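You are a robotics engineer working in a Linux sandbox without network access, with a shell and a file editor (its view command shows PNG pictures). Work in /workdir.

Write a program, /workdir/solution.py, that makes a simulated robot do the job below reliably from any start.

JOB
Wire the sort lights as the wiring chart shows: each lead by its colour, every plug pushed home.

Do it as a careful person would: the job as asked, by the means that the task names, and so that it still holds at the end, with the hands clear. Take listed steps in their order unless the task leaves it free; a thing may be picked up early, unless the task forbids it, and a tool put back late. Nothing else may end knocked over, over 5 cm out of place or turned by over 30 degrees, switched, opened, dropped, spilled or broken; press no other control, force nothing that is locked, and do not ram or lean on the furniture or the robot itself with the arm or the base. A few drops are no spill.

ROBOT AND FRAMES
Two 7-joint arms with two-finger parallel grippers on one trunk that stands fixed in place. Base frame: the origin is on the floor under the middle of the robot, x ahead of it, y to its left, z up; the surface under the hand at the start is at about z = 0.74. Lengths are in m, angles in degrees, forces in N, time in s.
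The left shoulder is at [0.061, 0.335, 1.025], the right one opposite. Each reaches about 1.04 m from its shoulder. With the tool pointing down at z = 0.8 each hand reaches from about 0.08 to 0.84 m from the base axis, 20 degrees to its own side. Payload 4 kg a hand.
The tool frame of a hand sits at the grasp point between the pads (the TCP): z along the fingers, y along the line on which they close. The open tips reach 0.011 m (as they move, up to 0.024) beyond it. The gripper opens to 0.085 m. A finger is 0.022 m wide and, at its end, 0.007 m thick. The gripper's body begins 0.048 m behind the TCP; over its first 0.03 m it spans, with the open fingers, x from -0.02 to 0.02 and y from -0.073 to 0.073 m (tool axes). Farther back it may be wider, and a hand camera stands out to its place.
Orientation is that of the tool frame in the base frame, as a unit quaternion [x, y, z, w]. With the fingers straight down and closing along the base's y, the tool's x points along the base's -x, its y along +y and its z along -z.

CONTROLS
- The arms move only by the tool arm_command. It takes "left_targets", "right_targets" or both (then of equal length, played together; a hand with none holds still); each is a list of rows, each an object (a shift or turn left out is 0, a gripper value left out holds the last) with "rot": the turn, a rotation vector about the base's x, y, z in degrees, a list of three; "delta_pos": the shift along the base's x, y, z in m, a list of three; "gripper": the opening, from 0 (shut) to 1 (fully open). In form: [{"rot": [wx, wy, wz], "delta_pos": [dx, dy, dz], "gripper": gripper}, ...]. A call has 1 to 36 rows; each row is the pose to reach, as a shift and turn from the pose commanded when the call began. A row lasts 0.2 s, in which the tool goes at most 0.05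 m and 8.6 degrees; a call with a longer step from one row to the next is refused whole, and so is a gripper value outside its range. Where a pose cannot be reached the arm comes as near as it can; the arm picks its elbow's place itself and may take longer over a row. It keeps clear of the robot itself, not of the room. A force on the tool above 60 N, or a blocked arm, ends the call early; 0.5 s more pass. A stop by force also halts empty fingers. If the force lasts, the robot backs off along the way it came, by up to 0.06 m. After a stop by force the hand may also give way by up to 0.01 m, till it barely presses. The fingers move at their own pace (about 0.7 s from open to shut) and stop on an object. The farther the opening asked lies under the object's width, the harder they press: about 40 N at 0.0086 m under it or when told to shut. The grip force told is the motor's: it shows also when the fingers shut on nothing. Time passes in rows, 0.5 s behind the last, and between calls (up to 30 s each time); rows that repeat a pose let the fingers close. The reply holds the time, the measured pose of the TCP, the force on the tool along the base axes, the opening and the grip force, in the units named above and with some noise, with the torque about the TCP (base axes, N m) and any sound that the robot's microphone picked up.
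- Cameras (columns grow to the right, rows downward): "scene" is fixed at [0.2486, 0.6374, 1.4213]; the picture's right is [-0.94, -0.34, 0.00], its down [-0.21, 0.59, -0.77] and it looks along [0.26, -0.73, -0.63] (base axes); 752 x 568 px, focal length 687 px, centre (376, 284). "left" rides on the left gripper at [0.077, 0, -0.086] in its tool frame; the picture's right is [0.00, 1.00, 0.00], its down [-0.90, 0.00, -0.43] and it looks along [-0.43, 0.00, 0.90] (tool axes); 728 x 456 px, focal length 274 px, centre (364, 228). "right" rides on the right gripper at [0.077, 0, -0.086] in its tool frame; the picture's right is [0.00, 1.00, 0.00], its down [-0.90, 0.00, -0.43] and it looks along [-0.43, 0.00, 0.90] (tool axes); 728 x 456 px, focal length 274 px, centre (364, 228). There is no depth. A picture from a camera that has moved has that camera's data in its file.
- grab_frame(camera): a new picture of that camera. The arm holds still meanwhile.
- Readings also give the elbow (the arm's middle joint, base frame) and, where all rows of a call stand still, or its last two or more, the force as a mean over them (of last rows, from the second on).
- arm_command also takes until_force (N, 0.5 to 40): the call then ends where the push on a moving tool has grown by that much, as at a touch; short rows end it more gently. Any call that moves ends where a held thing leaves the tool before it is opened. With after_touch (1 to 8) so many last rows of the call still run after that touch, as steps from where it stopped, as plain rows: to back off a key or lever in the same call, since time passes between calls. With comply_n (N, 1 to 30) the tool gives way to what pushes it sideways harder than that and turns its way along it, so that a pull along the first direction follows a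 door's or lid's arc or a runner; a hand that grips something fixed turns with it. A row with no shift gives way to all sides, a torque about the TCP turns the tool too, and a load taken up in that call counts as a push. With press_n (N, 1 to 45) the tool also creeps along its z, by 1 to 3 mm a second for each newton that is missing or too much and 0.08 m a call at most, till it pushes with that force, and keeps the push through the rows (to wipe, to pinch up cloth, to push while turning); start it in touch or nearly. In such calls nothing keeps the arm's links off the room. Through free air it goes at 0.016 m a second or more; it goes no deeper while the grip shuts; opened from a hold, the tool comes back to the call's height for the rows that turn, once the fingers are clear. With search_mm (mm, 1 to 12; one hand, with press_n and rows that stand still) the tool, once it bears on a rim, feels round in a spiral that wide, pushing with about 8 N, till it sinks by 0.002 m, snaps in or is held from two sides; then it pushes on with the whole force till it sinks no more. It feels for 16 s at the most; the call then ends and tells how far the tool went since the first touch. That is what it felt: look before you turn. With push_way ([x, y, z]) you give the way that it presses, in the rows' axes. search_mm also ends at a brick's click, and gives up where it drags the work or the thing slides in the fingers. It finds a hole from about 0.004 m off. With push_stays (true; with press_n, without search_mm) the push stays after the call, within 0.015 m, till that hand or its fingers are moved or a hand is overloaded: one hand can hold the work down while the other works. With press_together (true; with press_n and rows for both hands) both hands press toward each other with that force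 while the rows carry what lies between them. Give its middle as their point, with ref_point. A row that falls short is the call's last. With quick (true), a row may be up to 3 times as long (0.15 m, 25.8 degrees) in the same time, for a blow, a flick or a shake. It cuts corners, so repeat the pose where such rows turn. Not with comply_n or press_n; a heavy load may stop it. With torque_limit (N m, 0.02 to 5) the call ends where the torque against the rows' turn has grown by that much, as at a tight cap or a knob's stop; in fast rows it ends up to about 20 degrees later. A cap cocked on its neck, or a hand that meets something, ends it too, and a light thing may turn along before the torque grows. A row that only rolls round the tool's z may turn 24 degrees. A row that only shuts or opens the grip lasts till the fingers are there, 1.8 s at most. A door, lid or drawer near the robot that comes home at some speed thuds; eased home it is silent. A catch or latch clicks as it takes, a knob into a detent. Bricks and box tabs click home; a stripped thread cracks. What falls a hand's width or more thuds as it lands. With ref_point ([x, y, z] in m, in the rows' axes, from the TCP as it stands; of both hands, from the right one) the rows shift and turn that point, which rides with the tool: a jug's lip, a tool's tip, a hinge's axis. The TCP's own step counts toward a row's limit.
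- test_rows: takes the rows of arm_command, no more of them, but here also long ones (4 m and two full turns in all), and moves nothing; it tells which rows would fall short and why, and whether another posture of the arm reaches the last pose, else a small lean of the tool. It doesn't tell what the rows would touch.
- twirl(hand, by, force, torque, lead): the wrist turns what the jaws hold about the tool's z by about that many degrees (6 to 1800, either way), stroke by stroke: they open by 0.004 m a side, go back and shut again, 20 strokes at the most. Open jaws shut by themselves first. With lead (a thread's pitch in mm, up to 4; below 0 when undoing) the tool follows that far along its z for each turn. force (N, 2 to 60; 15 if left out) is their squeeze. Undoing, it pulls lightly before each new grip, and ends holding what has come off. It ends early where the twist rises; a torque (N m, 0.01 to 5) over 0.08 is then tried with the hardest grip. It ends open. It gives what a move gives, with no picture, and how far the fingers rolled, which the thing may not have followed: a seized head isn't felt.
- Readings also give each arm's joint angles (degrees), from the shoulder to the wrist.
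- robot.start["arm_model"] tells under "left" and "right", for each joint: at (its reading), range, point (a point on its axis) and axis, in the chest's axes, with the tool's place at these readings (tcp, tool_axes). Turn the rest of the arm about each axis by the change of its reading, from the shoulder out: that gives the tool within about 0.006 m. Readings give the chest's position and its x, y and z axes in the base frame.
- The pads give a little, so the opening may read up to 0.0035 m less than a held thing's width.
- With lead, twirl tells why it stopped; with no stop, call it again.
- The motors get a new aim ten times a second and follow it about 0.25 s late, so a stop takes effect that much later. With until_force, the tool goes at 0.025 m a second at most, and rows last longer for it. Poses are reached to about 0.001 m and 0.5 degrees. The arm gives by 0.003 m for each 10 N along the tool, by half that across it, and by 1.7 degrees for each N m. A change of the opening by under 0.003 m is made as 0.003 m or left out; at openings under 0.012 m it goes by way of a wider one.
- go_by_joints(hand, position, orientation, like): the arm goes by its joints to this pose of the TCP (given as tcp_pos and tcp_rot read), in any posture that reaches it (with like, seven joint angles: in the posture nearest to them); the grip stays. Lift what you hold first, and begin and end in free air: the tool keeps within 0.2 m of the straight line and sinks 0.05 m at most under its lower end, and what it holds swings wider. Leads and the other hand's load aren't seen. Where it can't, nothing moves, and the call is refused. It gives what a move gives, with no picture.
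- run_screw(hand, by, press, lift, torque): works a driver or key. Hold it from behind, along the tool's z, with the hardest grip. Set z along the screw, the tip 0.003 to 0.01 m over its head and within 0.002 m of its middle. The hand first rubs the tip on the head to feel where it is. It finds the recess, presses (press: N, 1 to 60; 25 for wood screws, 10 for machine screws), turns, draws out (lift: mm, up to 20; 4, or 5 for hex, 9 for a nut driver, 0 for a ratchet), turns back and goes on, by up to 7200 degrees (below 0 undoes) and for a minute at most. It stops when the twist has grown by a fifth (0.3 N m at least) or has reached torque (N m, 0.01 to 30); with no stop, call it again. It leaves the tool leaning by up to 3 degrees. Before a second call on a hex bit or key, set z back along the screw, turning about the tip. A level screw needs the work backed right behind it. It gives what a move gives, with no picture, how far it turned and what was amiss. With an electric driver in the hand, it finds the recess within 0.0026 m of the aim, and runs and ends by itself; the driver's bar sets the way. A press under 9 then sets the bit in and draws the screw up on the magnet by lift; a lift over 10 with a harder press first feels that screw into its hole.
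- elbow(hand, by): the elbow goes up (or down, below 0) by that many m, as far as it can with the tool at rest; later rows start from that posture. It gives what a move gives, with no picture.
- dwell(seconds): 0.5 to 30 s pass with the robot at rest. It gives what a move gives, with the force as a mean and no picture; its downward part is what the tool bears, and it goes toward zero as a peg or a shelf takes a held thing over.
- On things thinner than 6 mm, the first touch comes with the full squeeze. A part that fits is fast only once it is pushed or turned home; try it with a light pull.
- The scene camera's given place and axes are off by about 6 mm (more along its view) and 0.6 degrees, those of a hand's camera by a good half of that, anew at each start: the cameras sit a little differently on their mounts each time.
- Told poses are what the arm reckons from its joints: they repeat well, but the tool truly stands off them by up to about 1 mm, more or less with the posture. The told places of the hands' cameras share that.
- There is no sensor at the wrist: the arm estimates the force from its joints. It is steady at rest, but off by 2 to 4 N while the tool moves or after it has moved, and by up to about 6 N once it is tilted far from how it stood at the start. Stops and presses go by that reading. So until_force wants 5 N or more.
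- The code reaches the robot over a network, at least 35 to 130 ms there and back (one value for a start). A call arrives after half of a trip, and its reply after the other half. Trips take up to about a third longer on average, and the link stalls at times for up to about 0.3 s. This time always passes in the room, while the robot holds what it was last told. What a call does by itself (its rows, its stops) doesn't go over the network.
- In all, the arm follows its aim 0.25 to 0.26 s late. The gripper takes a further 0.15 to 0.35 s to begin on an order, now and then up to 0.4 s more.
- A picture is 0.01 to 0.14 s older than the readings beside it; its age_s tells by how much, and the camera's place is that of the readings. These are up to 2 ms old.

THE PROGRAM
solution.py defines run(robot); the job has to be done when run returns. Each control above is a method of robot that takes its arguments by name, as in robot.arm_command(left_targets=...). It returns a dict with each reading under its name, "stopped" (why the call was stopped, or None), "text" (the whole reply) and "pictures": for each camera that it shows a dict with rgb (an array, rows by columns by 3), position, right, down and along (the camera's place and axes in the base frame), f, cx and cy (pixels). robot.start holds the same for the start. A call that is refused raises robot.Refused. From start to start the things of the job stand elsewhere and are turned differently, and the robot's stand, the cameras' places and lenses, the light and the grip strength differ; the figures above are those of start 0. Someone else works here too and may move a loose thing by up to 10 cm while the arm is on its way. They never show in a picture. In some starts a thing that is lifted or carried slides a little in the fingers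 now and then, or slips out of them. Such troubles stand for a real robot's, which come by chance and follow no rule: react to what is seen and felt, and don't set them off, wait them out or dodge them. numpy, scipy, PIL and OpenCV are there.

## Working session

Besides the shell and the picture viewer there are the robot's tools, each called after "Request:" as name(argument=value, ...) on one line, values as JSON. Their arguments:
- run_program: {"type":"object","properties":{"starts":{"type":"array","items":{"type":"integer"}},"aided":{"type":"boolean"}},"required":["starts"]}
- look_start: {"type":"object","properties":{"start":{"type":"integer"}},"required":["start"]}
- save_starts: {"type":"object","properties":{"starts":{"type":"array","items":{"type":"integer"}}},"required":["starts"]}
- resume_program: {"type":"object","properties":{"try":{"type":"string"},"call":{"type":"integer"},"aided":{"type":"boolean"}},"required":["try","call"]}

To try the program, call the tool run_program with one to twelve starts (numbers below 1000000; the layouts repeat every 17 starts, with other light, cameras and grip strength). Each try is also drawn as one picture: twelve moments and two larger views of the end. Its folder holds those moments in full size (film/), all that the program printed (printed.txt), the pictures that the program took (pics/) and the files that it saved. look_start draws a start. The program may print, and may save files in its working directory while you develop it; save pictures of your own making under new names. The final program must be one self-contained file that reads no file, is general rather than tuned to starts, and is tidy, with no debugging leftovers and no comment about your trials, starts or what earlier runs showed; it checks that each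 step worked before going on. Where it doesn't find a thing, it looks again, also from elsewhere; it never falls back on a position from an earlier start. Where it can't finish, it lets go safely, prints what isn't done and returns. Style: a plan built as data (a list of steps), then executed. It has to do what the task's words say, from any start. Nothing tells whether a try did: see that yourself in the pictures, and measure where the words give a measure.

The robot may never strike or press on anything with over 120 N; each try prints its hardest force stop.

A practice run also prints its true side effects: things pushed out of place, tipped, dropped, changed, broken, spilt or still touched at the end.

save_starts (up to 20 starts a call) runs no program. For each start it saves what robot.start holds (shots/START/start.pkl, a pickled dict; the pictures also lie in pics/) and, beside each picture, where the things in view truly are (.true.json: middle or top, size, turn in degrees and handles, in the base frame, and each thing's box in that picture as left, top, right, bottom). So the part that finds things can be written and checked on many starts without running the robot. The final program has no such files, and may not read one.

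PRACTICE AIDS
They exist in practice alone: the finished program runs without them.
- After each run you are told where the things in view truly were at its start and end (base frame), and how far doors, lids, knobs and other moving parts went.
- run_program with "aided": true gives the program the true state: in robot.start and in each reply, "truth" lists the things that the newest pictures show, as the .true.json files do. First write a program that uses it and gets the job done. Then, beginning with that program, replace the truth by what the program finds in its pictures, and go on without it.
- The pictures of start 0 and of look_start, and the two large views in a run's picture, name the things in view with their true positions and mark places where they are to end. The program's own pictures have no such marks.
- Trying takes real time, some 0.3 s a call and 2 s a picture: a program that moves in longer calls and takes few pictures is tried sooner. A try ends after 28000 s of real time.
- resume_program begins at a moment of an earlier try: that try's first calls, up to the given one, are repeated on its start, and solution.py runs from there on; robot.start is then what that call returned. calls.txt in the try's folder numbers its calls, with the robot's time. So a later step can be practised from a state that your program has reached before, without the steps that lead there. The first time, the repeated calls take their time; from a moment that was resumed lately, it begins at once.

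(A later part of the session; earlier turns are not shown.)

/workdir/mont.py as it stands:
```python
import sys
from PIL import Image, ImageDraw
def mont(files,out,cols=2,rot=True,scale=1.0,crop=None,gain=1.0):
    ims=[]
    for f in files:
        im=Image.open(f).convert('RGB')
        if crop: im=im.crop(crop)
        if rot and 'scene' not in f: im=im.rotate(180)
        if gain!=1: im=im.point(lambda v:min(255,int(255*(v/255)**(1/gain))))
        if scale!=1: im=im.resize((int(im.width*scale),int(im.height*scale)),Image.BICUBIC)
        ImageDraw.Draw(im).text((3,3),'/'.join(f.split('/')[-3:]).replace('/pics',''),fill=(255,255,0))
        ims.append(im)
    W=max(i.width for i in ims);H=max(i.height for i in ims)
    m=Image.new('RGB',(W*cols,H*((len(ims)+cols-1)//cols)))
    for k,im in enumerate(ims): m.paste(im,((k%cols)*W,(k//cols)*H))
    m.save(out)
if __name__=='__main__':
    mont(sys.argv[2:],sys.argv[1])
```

View /workdir/v/a.png

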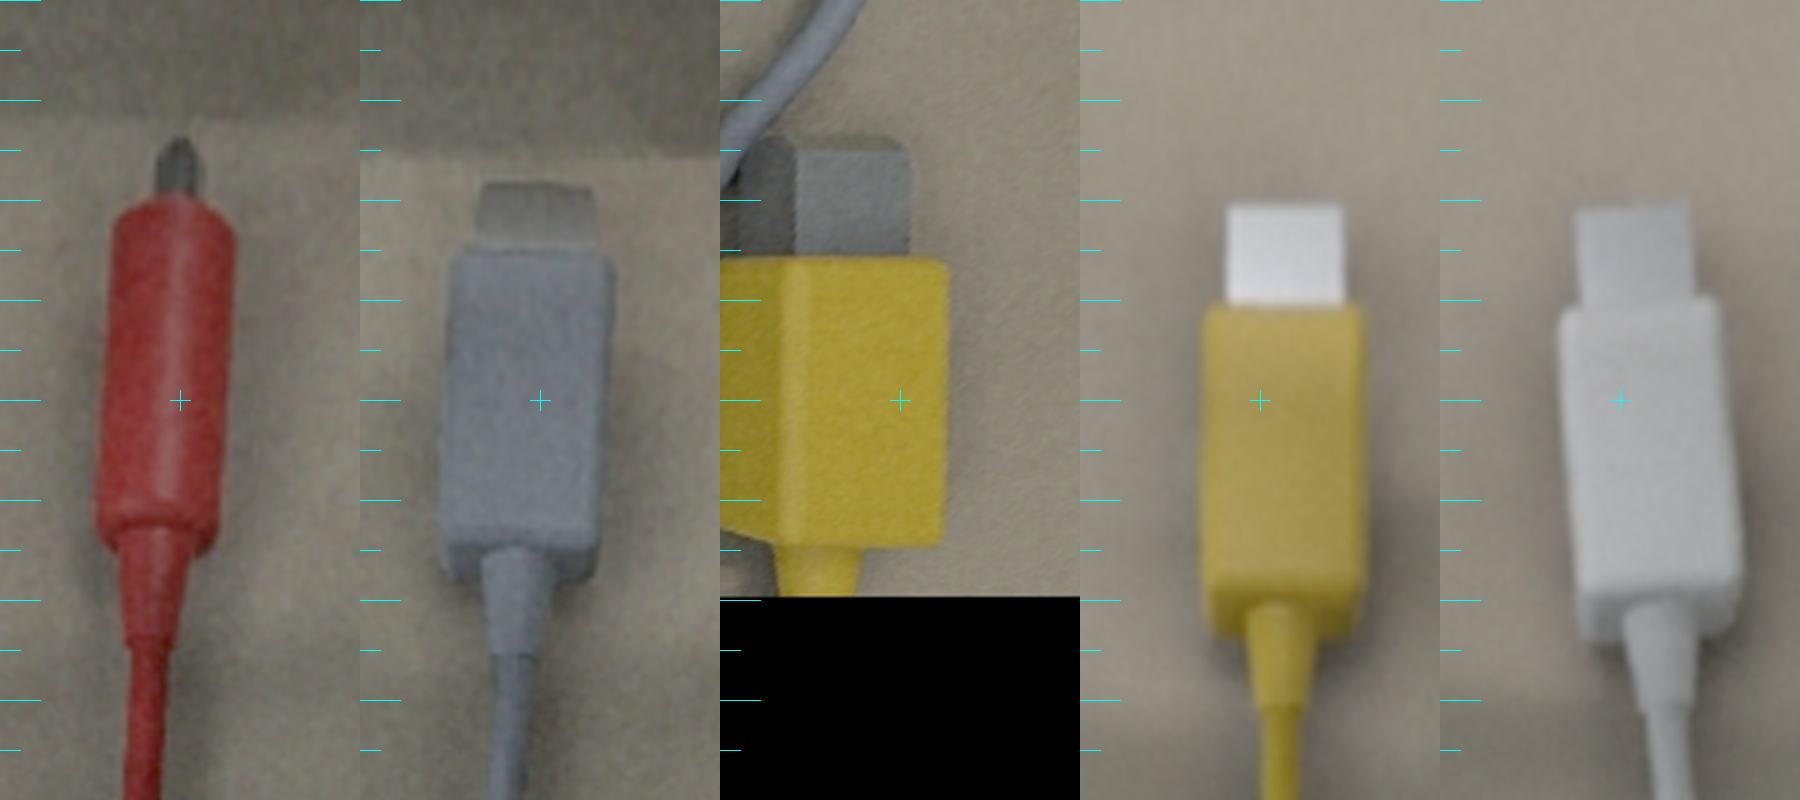

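View /workdir/v/b.png

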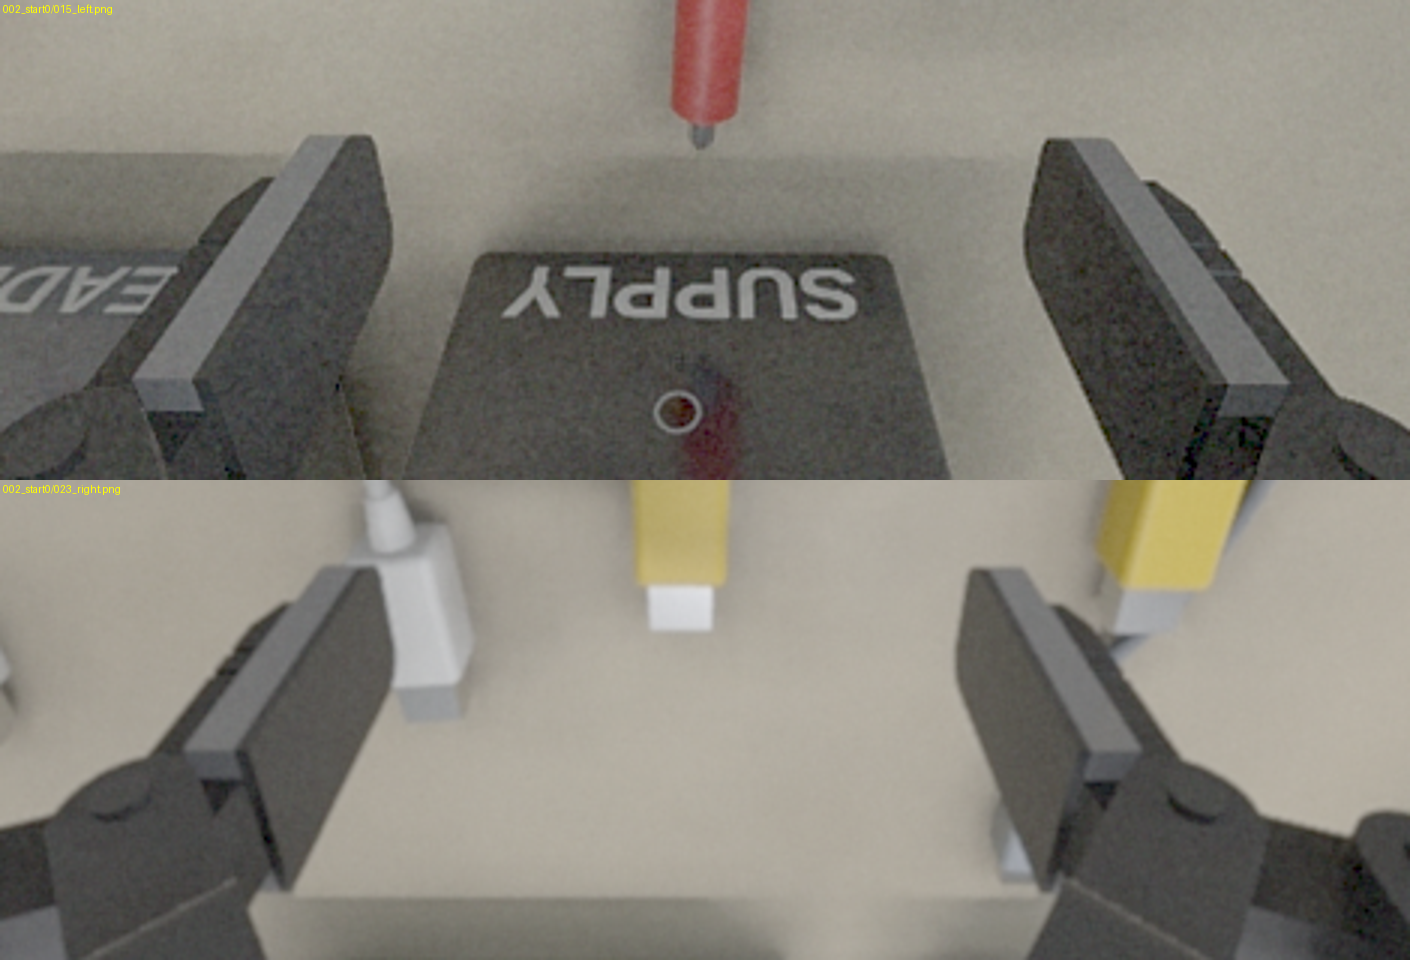

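```bash
cd /workdir
cat > ex.py <<'EOF'
import numpy as np
from scipy.spatial.transform import Rotation as Rot
def tool(yaw, tilt):
    return Rot.from_euler('z', yaw, degrees=True)*Rot.from_euler('y', -tilt, degrees=True)*Rot.from_quat([0,1,0,0])
KNOWN={'stopped','text','clock','truth','pictures','chest position','chest axes','arm_model'}
class Ex:
    def __init__(s,robot): s.robot=robot; s.r=robot.start; s.truth=robot.start.get('truth')
    def pos(s,h): return np.array(s.r[h+'_tcp_pos'])
    def rot(s,h): return Rot.from_quat(s.r[h+'_tcp_rot'])
    def show(s,h,tag=''):
        r=s.r
        extra=[l for l in r['text'].split('\n') if not l.startswith(('left_','right_','clock','chest','left joints','right joints'))]
        e=(s.rot(h)*tool(0,0).inv()).as_euler('ZYX',degrees=True).round(1)
        print(tag,r['clock'],r[h+'_tcp_pos'],e,'F',r[h+'_wrist_force'],'T',r[h+'_torque'],'w',r[h+'_gripper_width'],r[h+'_grip_force'],'el',r[h+'_elbow'],r['stopped'] or '',extra or '')
    def cmd(s,h,rows,tag='',**k):
        s.r=s.robot.arm_command(**{h+'_targets':rows},**k); s.show(h,tag)
    def move(s,h,p,R=None,g=None,step=0.04,tag='',**k):
        d=np.array(p)-s.pos(h); w=np.zeros(3) if R is None else (R*s.rot(h).inv()).as_rotvec(degrees=True)
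        n=int(max(1,np.ceil(np.linalg.norm(d)/step),np.ceil(np.linalg.norm(w)/7)))
        rows=[{'delta_pos':list(d*i/n),'rot':list(w*i/n)} for i in range(1,n+1)]
        if g is not None:
            for x in rows: x['gripper']=g
        s.cmd(h,rows,tag,**k)
    def shift(s,h,d,n=1,tag='',**k):
        s.cmd(h,[{'delta_pos':list(np.array(d)*i/n)} for i in range(1,n+1)],tag,**k)
    def grip(s,h,g): s.cmd(h,[{'gripper':g}],'grip')
    def pic(s,h):
        r=s.robot.grab_frame(camera=h); s.truth=r.get('truth'); return r['pictures'][h]
    def tr(s,name):
        for t in s.truth or []:
            if t['name']==name: print('   ',t['name'],t['centre'],t.get('yaw'),t.get('tilt'),t.get('foot_top_z'))
    def pick(s,h,c,yaw,tilt=15,back=0.003,zt=0.7671):
        hd=np.array([np.cos(np.radians(yaw)),np.sin(np.radians(yaw)),0])
        p=np.array([c[0],c[1],zt])-hd*(back+(zt-c[2])*np.tan(np.radians(tilt)))
        s.move(h,p+[0,0,0.05],tool(yaw,tilt),0.45,tag='above'); s.pic(h)
        s.move(h,p+[0,0,0.005],tool(yaw,tilt)); s.move(h,p,tool(yaw,tilt),tag='down')
        s.grip(h,0); s.pic(h)
        return (np.array(c)-s.pos(h)), s.rot(h)
EOF
cat > solution.py <<'EOF'
import sys; sys.path.insert(0,'/workdir')
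from ex import *
def run(robot):
    E=Ex(robot); h='left'
    for w in (0.0,0.013,0.017,0.038):
        E.move(h,[0.53,0.22,0.775],tool(0,15),w/0.085); E.grip(h,w/0.085)
        E.shift(h,[0,0,-0.015],15,tag='touch',until_force=6)
        E.r=robot.dwell(seconds=0.5); E.show(h,'dwell')
    E.move(h,[0.53,0.22,0.82],tool(0,15))
    off,R=E.pick(h,[0.595,0.295,0.7465],-4)
    E.tr('red plug')
    loc=R.inv().apply(off)
    S=np.array([0.6502,0.291,0.7804]); R=tool(0,15)
    E.shift(h,[0,0,0.034],3,'lift')
    p=S-[0.025+0.010,0,0]-R.apply(loc)
    E.move(h,p,R); E.move(h,p,R); E.pic(h); E.tr('red plug')
    E.shift(h,[0.008,0,0],2)
    for i in range(16):
        E.shift(h,[0.0012,0,0],1,'push')
        if E.r[h+'_wrist_force'][0]<-40: break
    E.pic(h); E.tr('red plug')
    E.shift(h,[-0.004,0,0],2,'back')
    E.grip(h,0.45)
    E.shift(h,[-0.01,0,0.05],3,'up'); E.pic(h); E.tr('red plug')
EOF
```

```text
(no output)
```

Request:
run_program(starts=[0], aided=true)

```text
start 0: the program ran to its end; ended at 53 s after 49 calls; force stops 0; side effects: none; picture: runs/003_start0/film.png
truly, at the start (base frame, m): red lead middle [0.487, 0.227, 0.743]; red plug middle [0.595, 0.295, 0.746], turned -94.0 degrees; red plug middle [0.585, 0.145, 0.746], turned -94.0 degrees; grey lead middle [0.495, -0.001, 0.743]; grey plug middle [0.595, 0.033, 0.745], turned -93.0 degrees; grey plug middle [0.589, -0.077, 0.745], turned -93.0 degrees; yellow lead middle [0.41, -0.114, 0.743]; yellow plug middle [0.511, -0.069, 0.747], turned -90.0 degrees; yellow plug middle [0.511, -0.159, 0.747], turned -90.0 degrees; white lead middle [0.438, -0.27, 0.743]; white plug middle [0.535, -0.212, 0.747], turned -85.0 degrees; white plug middle [0.543, -0.311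, 0.747], turned -85.0 degrees
truly, at the end (base frame, m): red lead middle [0.507, 0.228, 0.751]; red plug middle [0.631, 0.29, 0.779], turned -90.0 degrees; red plug middle [0.585, 0.145, 0.747], turned -93.0 degrees; grey lead middle [0.495, -0.001, 0.743]; grey plug middle [0.595, 0.033, 0.745], turned -93.0 degrees; grey plug middle [0.589, -0.077, 0.745], turned -93.0 degrees; yellow lead middle [0.41, -0.114, 0.743]; yellow plug middle [0.511, -0.069, 0.747], turned -90.0 degrees; yellow plug middle [0.511, -0.159, 0.747], turned -90.0 degrees; white lead middle [0.438, -0.27, 0.743]; white plug middle [0.535, -0.212, 0.747], turned -85.0 degrees; white plug middle [0.543, -0.311, 0.747], turned -85.0 degrees
0.06] w 0.0129 40.0 el [0.3429, 0.3741, 1.333]  
push 40.3 [0.6182, 0.29, 0.8011] [ -0.1 -15.1  -0.2] F [-2.4, -0.5, 2.2] T [-0.22, 0.05, -0.07] w 0.0129 39.7 el [0.3429, 0.3751, 1.333]  
push 41.0 [0.6192, 0.2901, 0.801] [ -0.3 -14.9  -0.3] F [-3.8, -0.5, 2.1] T [-0.31, -0.06, 0.0] w 0.0129 39.6 el [0.3439, 0.377, 1.332]  
push 41.8 [0.6197, 0.29, 0.801] [ -0.2 -14.8  -0.2] F [-6.2, -0.7, 3.3] T [-0.24, -0.09, 0.08] w 0.0129 40.0 el [0.3451, 0.3769, 1.331]  
push 42.6 [0.6198, 0.29, 0.8011] [ -0.3 -14.7  -0.2] F [-7.6, -2.0, 2.5] T [-0.06, -0.11, 0.09] w 0.0129 39.6 el [0.3451, 0.3769, 1.331]  
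push 43.3 [0.6198, 0.29, 0.8011] [ -0.3 -14.7  -0.2] F [-8.0, -1.9, 3.0] T [-0.07, -0.12, 0.09] w 0.0129 39.7 el [0.345, 0.3769, 1.3299]  
push 44.1 [0.6208, 0.2899, 0.8013] [ -0.2 -14.6  -0.1] F [-8.4, -1.0, 3.0] T [-0.11, -0.01, 0.09] w 0.0129 39.6 el [0.346, 0.3769, 1.3301]  
push 44.8 [0.6212, 0.2899, 0.801] [ -0.3 -14.5  -0.2] F [-9.2, -1.6, 2.8] T [-0.08, 0.04, 0.08] w 0.0129 39.8 el [0.347, 0.3778, 1.3291]  
push 45.6 [0.6217, 0.29, 0.8001] [ -0.3 -14.3  -0.2] F [-12.0, -1.7, 2.7] T [-0.04, -0.09, 0.08] w 0.0129 40.0 el [0.3469, 0.378, 1.3279]  
push 46.4 [0.6218, 0.29, 0.8001] [ -0.3 -14.3  -0.2] F [-12.4, -1.6, 2.5] T [-0.03, -0.06, 0.08] w 0.0129 40.1 el [0.3482, 0.3779, 1.3279]  
push 47.1 [0.6225, 0.29, 0.8] [ -0.2 -14.1  -0.1] F [-14.1, -1.1, 3.3] T [-0.05, 0.06, 0.13] w 0.0129 39.5 el [0.349, 0.3781, 1.3272]  
push 47.9 [0.623, 0.29, 0.7993] [ -0.3 -14.   -0.1] F [-14.5, -0.7, 3.9] T [-0.19, 0.23, 0.12] w 0.0129 39.7 el [0.349, 0.3789, 1.3259]  
push 48.6 [0.6232, 0.2901, 0.7993] [ -0.3 -13.8  -0.1] F [-16.2, -1.5, 4.0] T [-0.12, 0.26, 0.12] w 0.0129 39.8 el [0.35, 0.3791, 1.326]  
push 49.4 [0.6235, 0.29, 0.7992] [ -0.3 -13.6  -0.1] F [-19.0, -1.0, 5.1] T [-0.16, 0.21, 0.15] w 0.0129 39.9 el [0.3511, 0.3789, 1.3251]  
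    red plug [0.631, 0.29, 0.779] -90.0 93 [0.771, 0.787]
    red plug [0.585, 0.145, 0.747] -93.0 90 [0.739, 0.754]
back 50.4 [0.6233, 0.2901, 0.7989] [ -0.3 -14.1  -0.2] F [-11.4, -1.8, 2.0] T [-0.23, 0.22, 0.18] w 0.0129 39.3 el [0.3491, 0.3789, 1.326]  
grip 52.2 [0.6234, 0.2901, 0.799] [ -0.2 -14.   -0.2] F [1.3, -0.3, 0.7] T [-0.14, 0.08, 0.2] w 0.0382 0.0 el [0.3491, 0.3789, 1.326]  
up 53.4 [0.6197, 0.2914, 0.8516] [ -0.2 -15.1   0. ] F [2.4, 0.9, 0.2] T [-0.09, 0.19, 0.25] w 0.0382 0.1 el [0.318, 0.3851, 1.353]  
    red plug [0.631, 0.29, 0.779] -90.0 94 [0.77, 0.787]
    red plug [0.585, 0.145, 0.747] -93.0 90 [0.739, 0.754]
```

```bash
cd /workdir; head -42 runs/003_start0/printed.txt | cut -c1-220; python3 -c "
from mont import *; import glob
f=sorted(glob.glob('runs/003_start0/pics/*left.png'))[1:]; print(f)
mont(f,'v/a.png',cols=3,scale=1.5,crop=(164,150,564,456),gain=1.6)"
```

```text
 3.1 [0.5296, 0.2197, 0.7756] [ -0.  -15.1   0.2] F [1.2, 1.0, 0.5] T [-0.11, 0.16, 0.15] w 0.0 31.9 el [0.32, 0.285, 1.3531]  
grip 4.6 [0.5296, 0.2197, 0.7756] [  0.1 -15.1   0.2] F [1.3, 1.0, 0.5] T [-0.09, 0.17, 0.13] w 0.0 32.4 el [0.32, 0.285, 1.3531]  
touch 8.0 [0.5298, 0.2203, 0.7655] [  0.1 -15.1   0.2] F [0.4, 0.4, 2.7] T [0.02, 0.02, 0.12] w 0.0 31.7 el [0.326, 0.2801, 1.347] stopped in row 14 (left hand): the force on the tool changed by as much as was asked; the
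dwell 9.1 [0.5299, 0.2203, 0.7655] [  0.1 -15.1   0.2] F [0.3, 0.4, 2.2] T [0.01, 0.01, 0.13] w 0.0 31.8 el [0.326, 0.2801, 1.347]  
 10.3 [0.5298, 0.2196, 0.7752] [  0.1 -15.1  -0.3] F [1.5, -1.1, -0.5] T [0.24, 0.1, 0.16] w 0.0129 0.1 el [0.3201, 0.2881, 1.3531]  
grip 11.1 [0.5297, 0.2195, 0.775] [  0.1 -15.1  -0.3] F [1.5, -1.1, -0.5] T [0.24, 0.11, 0.18] w 0.0129 0.3 el [0.3201, 0.2881, 1.3531]  
touch 14.2 [0.53, 0.2191, 0.766] [  0.1 -15.1  -0.3] F [0.7, -0.6, 0.9] T [0.05, 0.05, 0.2] w 0.0129 0.1 el [0.326, 0.2822, 1.347] stopped in row 13 (left hand): the force on the tool changed by as much as was asked; the
dwell 15.3 [0.5299, 0.2192, 0.766] [  0.1 -15.1  -0.3] F [0.6, -0.4, 0.5] T [0.05, 0.05, 0.19] w 0.0129 0.1 el [0.326, 0.2822, 1.347]  
 16.6 [0.5301, 0.22, 0.7749] [ -0.5 -14.9   0.2] F [1.0, -0.2, -0.3] T [0.11, 0.02, 0.15] w 0.0168 0.1 el [0.3211, 0.288, 1.352]  
grip 17.3 [0.5301, 0.22, 0.7748] [ -0.5 -14.9   0.2] F [1.0, -0.2, -0.3] T [0.11, 0.01, 0.14] w 0.0168 0.0 el [0.3211, 0.288, 1.352]  
touch 20.4 [0.5296, 0.2206, 0.7658] [ -0.5 -14.9   0.2] F [1.8, 0.3, 2.8] T [0.04, 0.33, 0.17] w 0.0168 0.4 el [0.3261, 0.283, 1.347] stopped in row 12 (left hand): the force on the tool changed by as much as was asked; 
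dwell 21.4 [0.5297, 0.2207, 0.7659] [ -0.5 -14.9   0.2] F [2.0, 0.3, 2.4] T [0.06, 0.32, 0.17] w 0.0168 0.1 el [0.3261, 0.283, 1.347]  
 22.7 [0.5302, 0.2198, 0.7747] [  0.1 -15.1  -0.3] F [3.0, -0.8, 1.3] T [0.09, 0.38, 0.29] w 0.0378 0.1 el [0.3209, 0.2883, 1.3523]  
grip 23.4 [0.5302, 0.2196, 0.7747] [  0.1 -15.1  -0.3] F [2.9, -0.8, 1.3] T [0.1, 0.38, 0.28] w 0.0378 0.2 el [0.3209, 0.2883, 1.3523]  
touch 27.0 [0.5305, 0.2197, 0.7646] [  0.1 -15.1  -0.3] F [1.6, -0.2, 1.0] T [0.11, 0.16, 0.19] w 0.0378 0.1 el [0.3269, 0.2821, 1.3458] stopped in row 15 (left hand): the force on the tool changed by as much as was aske
dwell 28.0 [0.5304, 0.2198, 0.7646] [  0.1 -15.1  -0.3] F [1.6, -0.2, 0.8] T [0.09, 0.16, 0.2] w 0.0378 0.0 el [0.3269, 0.2821, 1.3458]  
 29.2 [0.5306, 0.2203, 0.8206] [  0.2 -14.7  -0. ] F [1.3, 1.3, 2.4] T [-0.13, 0.23, 0.17] w 0.0378 0.1 el [0.2939, 0.3151, 1.374]  
above 30.3 [0.586, 0.2951, 0.8167] [ -4.2 -14.9  -0. ] F [2.2, -0.2, 0.1] T [0.05, 0.15, 0.13] w 0.0378 0.0 el [0.3181, 0.3891, 1.352]  
 31.4 [0.5865, 0.2959, 0.7717] [ -3.9 -15.1   0.1] F [-0.1, -1.2, 0.6] T [0.2, -0.16, 0.21] w 0.0378 0.1 el [0.3461, 0.376, 1.33]  
down 32.1 [0.587, 0.2952, 0.7668] [ -3.9 -15.1   0.1] F [0.4, -1.1, 1.8] T [0.19, 0.07, 0.22] w 0.0378 0.1 el [0.3489, 0.3752, 1.327]  
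grip 33.5 [0.5866, 0.2956, 0.7668] [ -3.9 -15.1   0.1] F [1.0, -0.7, 0.7] T [0.21, 0.13, 0.23] w 0.0129 39.5 el [0.349, 0.375, 1.328]  
    red plug [0.595, 0.295, 0.746] -94.0 90 [0.74, 0.753]
    red plug [0.585, 0.145, 0.746] -94.0 90 [0.74, 0.753]
lift 34.7 [0.5868, 0.296, 0.8014] [ -3.9 -15.1   0.1] F [1.0, 0.3, 1.0] T [-0.05, 0.11, 0.21] w 0.0129 40.2 el [0.3272, 0.3819, 1.3461]  
 35.5 [0.6066, 0.2903, 0.8002] [  0.1 -15.2  -0. ] F [0.5, 0.6, -0.8] T [-0.04, 0.06, 0.24] w 0.0129 40.1 el [0.3379, 0.3711, 1.3379]  
 36.2 [0.6064, 0.2918, 0.8007] [  0.  -15.2   0. ] F [1.2, 1.0, 0.3] T [-0.02, 0.1, 0.16] w 0.0129 40.2 el [0.337, 0.3718, 1.338]  
    red plug [0.615, 0.292, 0.78] -90.0 90 [0.774, 0.787]
    red plug [0.585, 0.145, 0.747] -94.0 90 [0.739, 0.754]
 37.2 [0.6146, 0.2912, 0.8011] [  0.  -15.2   0. ] F [0.4, 0.8, 0.3] T [-0.11, 0.01, 0.19] w 0.0129 39.4 el [0.3408, 0.3739, 1.3349]  
push 38.0 [0.6162, 0.2908, 0.801] [  0.  -15.2   0. ] F [0.2, 0.5, 0.7] T [-0.07, 0.02, 0.21] w 0.0129 39.9 el [0.342, 0.374, 1.334]  
push 38.8 [0.6169, 0.2907, 0.8009] [  0.  -15.2   0. ] F [-2.3, -1.5, 3.6] T [-1.08, -0.15, -0.38] w 0.0129 39.9 el [0.3431, 0.373, 1.333]  
push 39.5 [0.6177, 0.29, 0.8011] [ -0.1 -15.2  -0.1] F [-2.8, 0.2, 1.8] T [-0.26, -0.15, -0.06] w 0.0129 40.0 el [0.3429, 0.3741, 1.333]  
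push 40.3 [0.6182, 0.29, 0.8011] [ -0.1 -15.1  -0.2] F [-2.4, -0.5, 2.2] T [-0.22, 0.05, -0.07] w 0.0129 39.7 el [0.3429, 0.3751, 1.333]  
push 41.0 [0.6192, 0.2901, 0.801] [ -0.3 -14.9  -0.3] F [-3.8, -0.5, 2.1] T [-0.31, -0.06, 0.0] w 0.0129 39.6 el [0.3439, 0.377, 1.332]  
push 41.8 [0.6197, 0.29, 0.801] [ -0.2 -14.8  -0.2] F [-6.2, -0.7, 3.3] T [-0.24, -0.09, 0.08] w 0.0129 40.0 el [0.3451, 0.3769, 1.331]  
push 42.6 [0.6198, 0.29, 0.8011] [ -0.3 -14.7  -0.2] F [-7.6, -2.0, 2.5] T [-0.06, -0.11, 0.09] w 0.0129 39.6 el [0.3451, 0.3769, 1.331]  
push 43.3 [0.6198, 0.29, 0.8011] [ -0.3 -14.7  -0.2] F [-8.0, -1.9, 3.0] T [-0.07, -0.12, 0.09] w 0.0129 39.7 el [0.345, 0.3769, 1.3299]  
push 44.1 [0.6208, 0.2899, 0.8013] [ -0.2 -14.6  -0.1] F [-8.4, -1.0, 3.0] T [-0.11, -0.01, 0.09] w 0.0129 39.6 el [0.346, 0.3769, 1.3301]  
push 44.8 [0.6212, 0.2899, 0.801] [ -0.3 -14.5  -0.2] F [-9.2, -1.6, 2.8] T [-0.08, 0.04, 0.08] w 0.0129 39.8 el [0.347, 0.3778, 1.3291]  
push 45.6 [0.6217, 0.29, 0.8001] [ -0.3 -14.3  -0.2] F [-12.0, -1.7, 2.7] T [-0.04, -0.09, 0.08] w 0.0129 40.0 el [0.3469, 0.378, 1.3279]  
push 46.4 [0.6218, 0.29, 0.8001] [ -0.3 -14.3  -0.2] F [-12.4, -1.6, 2.5] T [-0.03, -0.06, 0.08] w 0.0129 40.1 el [0.3482, 0.3779, 1.3279]  
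push 47.1 [0.6225, 0.29, 0.8] [ -0.2 -14.1  -0.1] F [-14.1, -1.1, 3.3] T [-0.05, 0.06, 0.13] w 0.0129 39.5 el [0.349, 0.3781, 1.3272]  
['runs/003_start0/pics/023_left.png', 'runs/003_start0/pics/028_left.png', 'runs/003_start0/pics/032_left.png', 'runs/003_start0/pics/053_left.png', 'runs/003_start0/pics/058_left.png']
```

View /workdir/v/a.png

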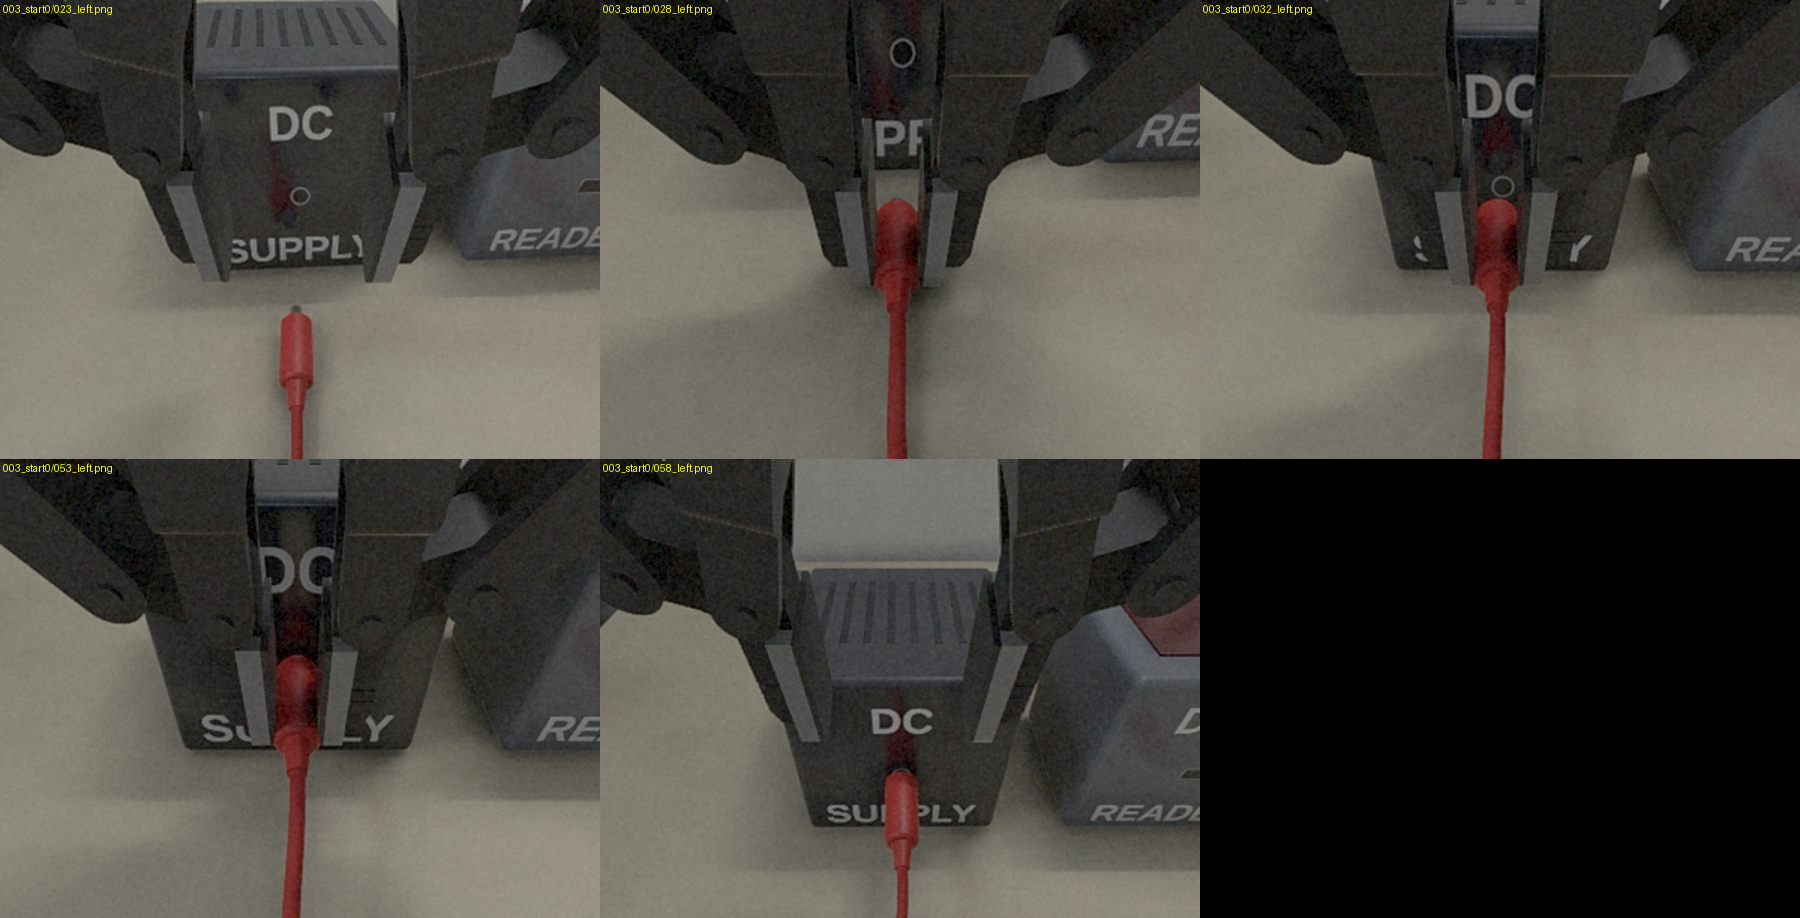

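```bash
cd /workdir; sed -n 18,30p runs/003_start0/calls.txt; cat > solution.py <<'EOF'
import sys; sys.path.insert(0,'/workdir')
from ex import *
def run(robot):
    E=Ex(robot); h='left'
    E.show(h)
    E.shift(h,[0.008,0,0],2)
    E.cmd(h,[{}]*5,'search',press_n=30,search_mm=3,push_way=[1,0,0])
    E.pic(h); E.tr('red plug')
    E.cmd(h,[{}]*10,'press',press_n=40,push_way=[1,0,0])
    E.pic(h); E.tr('red plug')
    E.r=robot.dwell(seconds=0.5); E.show(h,'dwell')
    E.grip(h,0.45)
    E.shift(h,[-0.01,0,0.05],3,'up'); E.pic(h); E.tr('red plug')
EOF
```

```text
18 30.3 s arm_command
19 30.4 s grab_frame
20 31.4 s arm_command
21 32.1 s arm_command
22 33.5 s arm_command
23 33.5 s grab_frame
24 34.7 s arm_command
25 35.5 s arm_command
26 36.2 s arm_command
27 36.3 s grab_frame
28 37.2 s arm_command
29 38.0 s arm_command
30 38.8 s arm_command
```

Request:
resume_program(try="003_start0", call=26, aided=true)

```text
start 0: the program ran to its end; ended at 49 s after 9 calls; force stops 0; side effects: none; picture: runs/004_start0/film.png
truly, at the start (base frame, m): red lead middle [0.487, 0.227, 0.743]; red plug middle [0.595, 0.295, 0.746], turned -94.0 degrees; red plug middle [0.585, 0.145, 0.746], turned -94.0 degrees; grey lead middle [0.495, -0.001, 0.743]; grey plug middle [0.595, 0.033, 0.745], turned -93.0 degrees; grey plug middle [0.589, -0.077, 0.745], turned -93.0 degrees; yellow lead middle [0.41, -0.114, 0.743]; yellow plug middle [0.511, -0.069, 0.747], turned -90.0 degrees; yellow plug middle [0.511, -0.159, 0.747], turned -90.0 degrees; white lead middle [0.438, -0.27, 0.743]; white plug middle [0.535, -0.212, 0.747], turned -85.0 degrees; white plug middle [0.543, -0.311, 0.747], turned -85.0 degrees
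truly, at the end (base frame, m): red lead middle [0.509, 0.229, 0.753]; red plug middle [0.635, 0.29, 0.78], turned -90.0 degrees; red plug middle [0.585, 0.145, 0.747], turned -93.0 degrees; grey lead middle [0.495, -0.001, 0.743]; grey plug middle [0.595, 0.033, 0.745], turned -93.0 degrees; grey plug middle [0.589, -0.077, 0.745], turned -93.0 degrees; yellow lead middle [0.41, -0.114, 0.743]; yellow plug middle [0.511, -0.069, 0.747], turned -90.0 degrees; yellow plug middle [0.511, -0.159, 0.747], turned -90.0 degrees; white lead middle [0.438, -0.27, 0.743]; white plug middle [0.535, -0.212, 0.747], turned -85.0 degrees; white plug middle [0.543, -0.311, 0.747], turned -85.0 degrees; wiring chart middle [0.885, -0.077, 0.873], turned -88.0 degrees
 36.2 [0.6062, 0.2916, 0.8008] [  0.  -15.2   0. ] F [1.2, 1.0, 0.3] T [-0.02, 0.1, 0.16] w 0.0129 39.6 el [0.337, 0.372, 1.3381]  
 37.2 [0.6142, 0.2913, 0.8008] [  0.1 -15.2  -0. ] F [-0.7, 0.4, 2.5] T [-0.02, -0.08, 0.19] w 0.0129 40.1 el [0.341, 0.3742, 1.3349]  
search 42.0 [0.6336, 0.2901, 0.8011] [ 0.  -4.4 -0.7] F [-0.4, 0.9, 1.3] T [-0.12, -0.19, 0.04] w 0.0129 39.5 el [0.3771, 0.3938, 1.295] stopped in row 5 (left hand): it sank and bears again, or is held from two sides; the commanded pose is now the measured one ['the left tool went since the first touch: [0.0137, 0.0002, 0.0004]', 'heard: snap', 'stopped in row 5 (left hand): it sank and bears again, or is held from two sides; the commanded pose is now the measured one']
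    red plug [0.635, 0.29, 0.78] -90.0 90 [0.773, 0.787]
    red plug [0.585, 0.145, 0.747] -93.0 90 [0.739, 0.754]
press 44.7 [0.6369, 0.2901, 0.8004] [ 0.  -2.3 -0.3] F [-35.6, -3.8, 12.1] T [0.51, -1.35, 0.53] w 0.0129 39.9 el [0.385, 0.3931, 1.2841]  
    red plug [0.635, 0.29, 0.78] -90.0 90 [0.773, 0.787]
    red plug [0.585, 0.145, 0.747] -93.0 90 [0.739, 0.754]
dwell 45.8 [0.6369, 0.2901, 0.8004] [ 0.  -2.3 -0.2] F [-39.1, -1.0, 11.9] T [-0.83, -1.74, 0.12] w 0.0129 39.7 el [0.385, 0.3931, 1.2841]  
grip 48.0 [0.6369, 0.29, 0.8002] [ 0.1 -2.6 -0.3] F [-1.0, -0.7, 0.5] T [0.08, -0.28, 0.11] w 0.0382 0.1 el [0.3829, 0.393, 1.286]  
up 49.2 [0.6387, 0.2896, 0.8316] [ 0.  -1.1 -0.9] F [-20.5, -1.5, -17.7] T [0.23, 0.74, 0.04] w 0.0378 0.0 el [0.3771, 0.3961, 1.2931]  
    red plug [0.635, 0.29, 0.78] -90.0 90 [0.773, 0.787]
    red plug [0.585, 0.145, 0.747] -93.0 90 [0.739, 0.754]
```

```bash
cd /workdir
cat >> ex.py <<'EOF'
    def push(s,h,hd,step=0.0015,n=60,fmax=48,gain=1.0,after=0):
        p0=s.pos(h); R0=s.rot(h); hd=np.array(hd,float); snapped=None
        for i in range(n):
            d=p0-s.pos(h); d=(d-hd*(d@hd))*gain+hd*step
            w=(R0*s.rot(h).inv()).as_rotvec(degrees=True)*gain
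            s.cmd(h,[{'delta_pos':list(d),'rot':list(w)}],'push')
            if 'heard' in s.r['text'] and snapped is None: snapped=i
            if snapped is not None and i>=snapped+after: break
            if -np.dot(s.r[h+'_wrist_force'],hd)>fmax: break
EOF
cat > solution.py <<'EOF'
import sys; sys.path.insert(0,'/workdir')
from ex import *
def run(robot):
    E=Ex(robot); h='left'
    E.show(h)
    E.shift(h,[0.008,-0.001,0],2)
    E.push(h,[1,0,0],after=20)
    E.pic(h); E.tr('red plug')
    E.r=robot.dwell(seconds=0.5); E.show(h,'dwell')
    E.push(h,[1,0,0],step=-0.003,n=8,fmax=100)
    E.pic(h); E.tr('red plug')
    E.grip(h,0.45)
    E.shift(h,[-0.02,0,0.05],3,'up'); E.pic(h); E.tr('red plug')
EOF
```

```text
(no output)
```

Request:
resume_program(try="003_start0", call=26, aided=true)

```text
start 0: the program ran to its end; ended at 73 s after 48 calls; force stops 0; side effects: none; picture: runs/005_start0/film.png
truly, at the start (base frame, m): red lead middle [0.487, 0.227, 0.743]; red plug middle [0.595, 0.295, 0.746], turned -94.0 degrees; red plug middle [0.585, 0.145, 0.746], turned -94.0 degrees; grey lead middle [0.495, -0.001, 0.743]; grey plug middle [0.595, 0.033, 0.745], turned -93.0 degrees; grey plug middle [0.589, -0.077, 0.745], turned -93.0 degrees; yellow lead middle [0.41, -0.114, 0.743]; yellow plug middle [0.511, -0.069, 0.747], turned -90.0 degrees; yellow plug middle [0.511, -0.159, 0.747], turned -90.0 degrees; white lead middle [0.438, -0.27, 0.743]; white plug middle [0.535, -0.212, 0.747], turned -85.0 degrees; white plug middle [0.543, -0.311, 0.747], turned -85.0 degrees
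truly, at the end (base frame, m): red lead middle [0.509, 0.229, 0.753]; red plug middle [0.635, 0.29, 0.78], turned -90.0 degrees; red plug middle [0.585, 0.145, 0.747], turned -93.0 degrees; grey lead middle [0.495, -0.001, 0.743]; grey plug middle [0.595, 0.033, 0.745], turned -93.0 degrees; grey plug middle [0.589, -0.077, 0.745], turned -93.0 degrees; yellow lead middle [0.41, -0.114, 0.743]; yellow plug middle [0.511, -0.069, 0.747], turned -90.0 degrees; yellow plug middle [0.511, -0.159, 0.747], turned -90.0 degrees; white lead middle [0.438, -0.27, 0.743]; white plug middle [0.535, -0.212, 0.747], turned -85.0 degrees; white plug middle [0.543, -0.311, 0.747], turned -85.0 degrees
l [0.353, 0.378, 1.3229]  
push 60.4 [0.6336, 0.2897, 0.8008] [ -0.1 -14.8   0.1] F [-39.3, -11.9, 8.1] T [-0.36, 0.62, 0.05] w 0.0129 40.1 el [0.353, 0.378, 1.3229]  
push 61.2 [0.6336, 0.2897, 0.8007] [ -0.1 -14.9   0.3] F [-40.0, -12.5, 9.2] T [-0.47, 0.69, -0.03] w 0.0129 39.6 el [0.353, 0.3771, 1.3231]  
push 61.9 [0.6336, 0.2897, 0.8007] [ -0.1 -14.8   0.1] F [-40.6, -14.5, 9.7] T [-0.22, 0.69, 0.02] w 0.0129 39.7 el [0.3531, 0.3779, 1.3231]  
push 62.7 [0.6335, 0.2898, 0.8007] [ -0.3 -15.1   0.1] F [-42.4, -16.2, 10.5] T [-0.17, 0.65, 0.06] w 0.0129 39.7 el [0.3531, 0.3779, 1.3231]  
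    red plug [0.635, 0.29, 0.78] -90.0 90 [0.773, 0.787]
    red plug [0.585, 0.145, 0.747] -93.0 90 [0.739, 0.754]
dwell 63.9 [0.6336, 0.2898, 0.8007] [ -0.3 -15.1   0.1] F [-42.1, -16.3, 10.4] T [-0.16, 0.66, 0.09] w 0.0129 39.7 el [0.3531, 0.3779, 1.3231]  
push 64.6 [0.6334, 0.2898, 0.8006] [ -0.1 -15.3   0.1] F [-40.3, -15.1, 9.0] T [-0.07, 0.75, 0.08] w 0.0129 39.9 el [0.352, 0.377, 1.3239]  
push 65.4 [0.6332, 0.2898, 0.8005] [ -0.1 -15.7  -0.1] F [-38.0, -12.7, 6.9] T [-0.19, 0.88, 0.03] w 0.0129 39.7 el [0.3509, 0.3769, 1.325]  
push 66.1 [0.6333, 0.2899, 0.8005] [ -0.1 -15.6  -0.2] F [-35.4, -10.8, 4.2] T [-0.39, 0.78, -0.04] w 0.0129 39.8 el [0.3511, 0.3781, 1.3251]  
push 66.9 [0.6334, 0.2898, 0.8006] [ -0.1 -15.3  -0.1] F [-29.0, -13.1, 1.2] T [-0.29, 0.56, 0.0] w 0.0129 39.9 el [0.3511, 0.3781, 1.3251]  
push 67.7 [0.6334, 0.2898, 0.8006] [ -0.1 -15.5  -0.1] F [-24.8, -13.8, -1.1] T [-0.16, 0.55, 0.06] w 0.0129 40.2 el [0.3511, 0.3781, 1.3251]  
push 68.4 [0.6333, 0.2898, 0.8005] [ -0.2 -15.6   0.3] F [-19.1, -14.2, -2.9] T [-0.29, 0.56, 0.04] w 0.0129 39.2 el [0.3509, 0.375, 1.326]  
push 69.2 [0.6335, 0.2899, 0.8007] [ -0.5 -15.2   0.2] F [-12.9, -13.7, -3.9] T [-0.16, 0.57, 0.18] w 0.0129 39.8 el [0.3521, 0.377, 1.325]  
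push 69.9 [0.6334, 0.2897, 0.8007] [ -0.1 -15.3   0.3] F [-7.4, -14.2, -6.7] T [-0.19, 0.48, -0.06] w 0.0129 39.9 el [0.351, 0.3758, 1.3251]  
    red plug [0.635, 0.29, 0.78] -90.0 90 [0.773, 0.787]
    red plug [0.585, 0.145, 0.747] -93.0 90 [0.739, 0.754]
grip 71.8 [0.6334, 0.2896, 0.8007] [ -0.1 -15.3   0.3] F [1.4, -0.1, 1.5] T [0.12, 0.19, 0.2] w 0.0382 0.0 el [0.351, 0.3758, 1.3251]  
up 73.0 [0.62, 0.3013, 0.8572] [  0.5 -16.8   1.2] F [3.0, 1.3, 0.3] T [-0.21, 0.32, 0.11] w 0.0382 0.1 el [0.3099, 0.382, 1.3588]  
    red plug [0.635, 0.29, 0.78] -90.0 90 [0.773, 0.787]
    red plug [0.585, 0.145, 0.747] -93.0 90 [0.739, 0.754]
```

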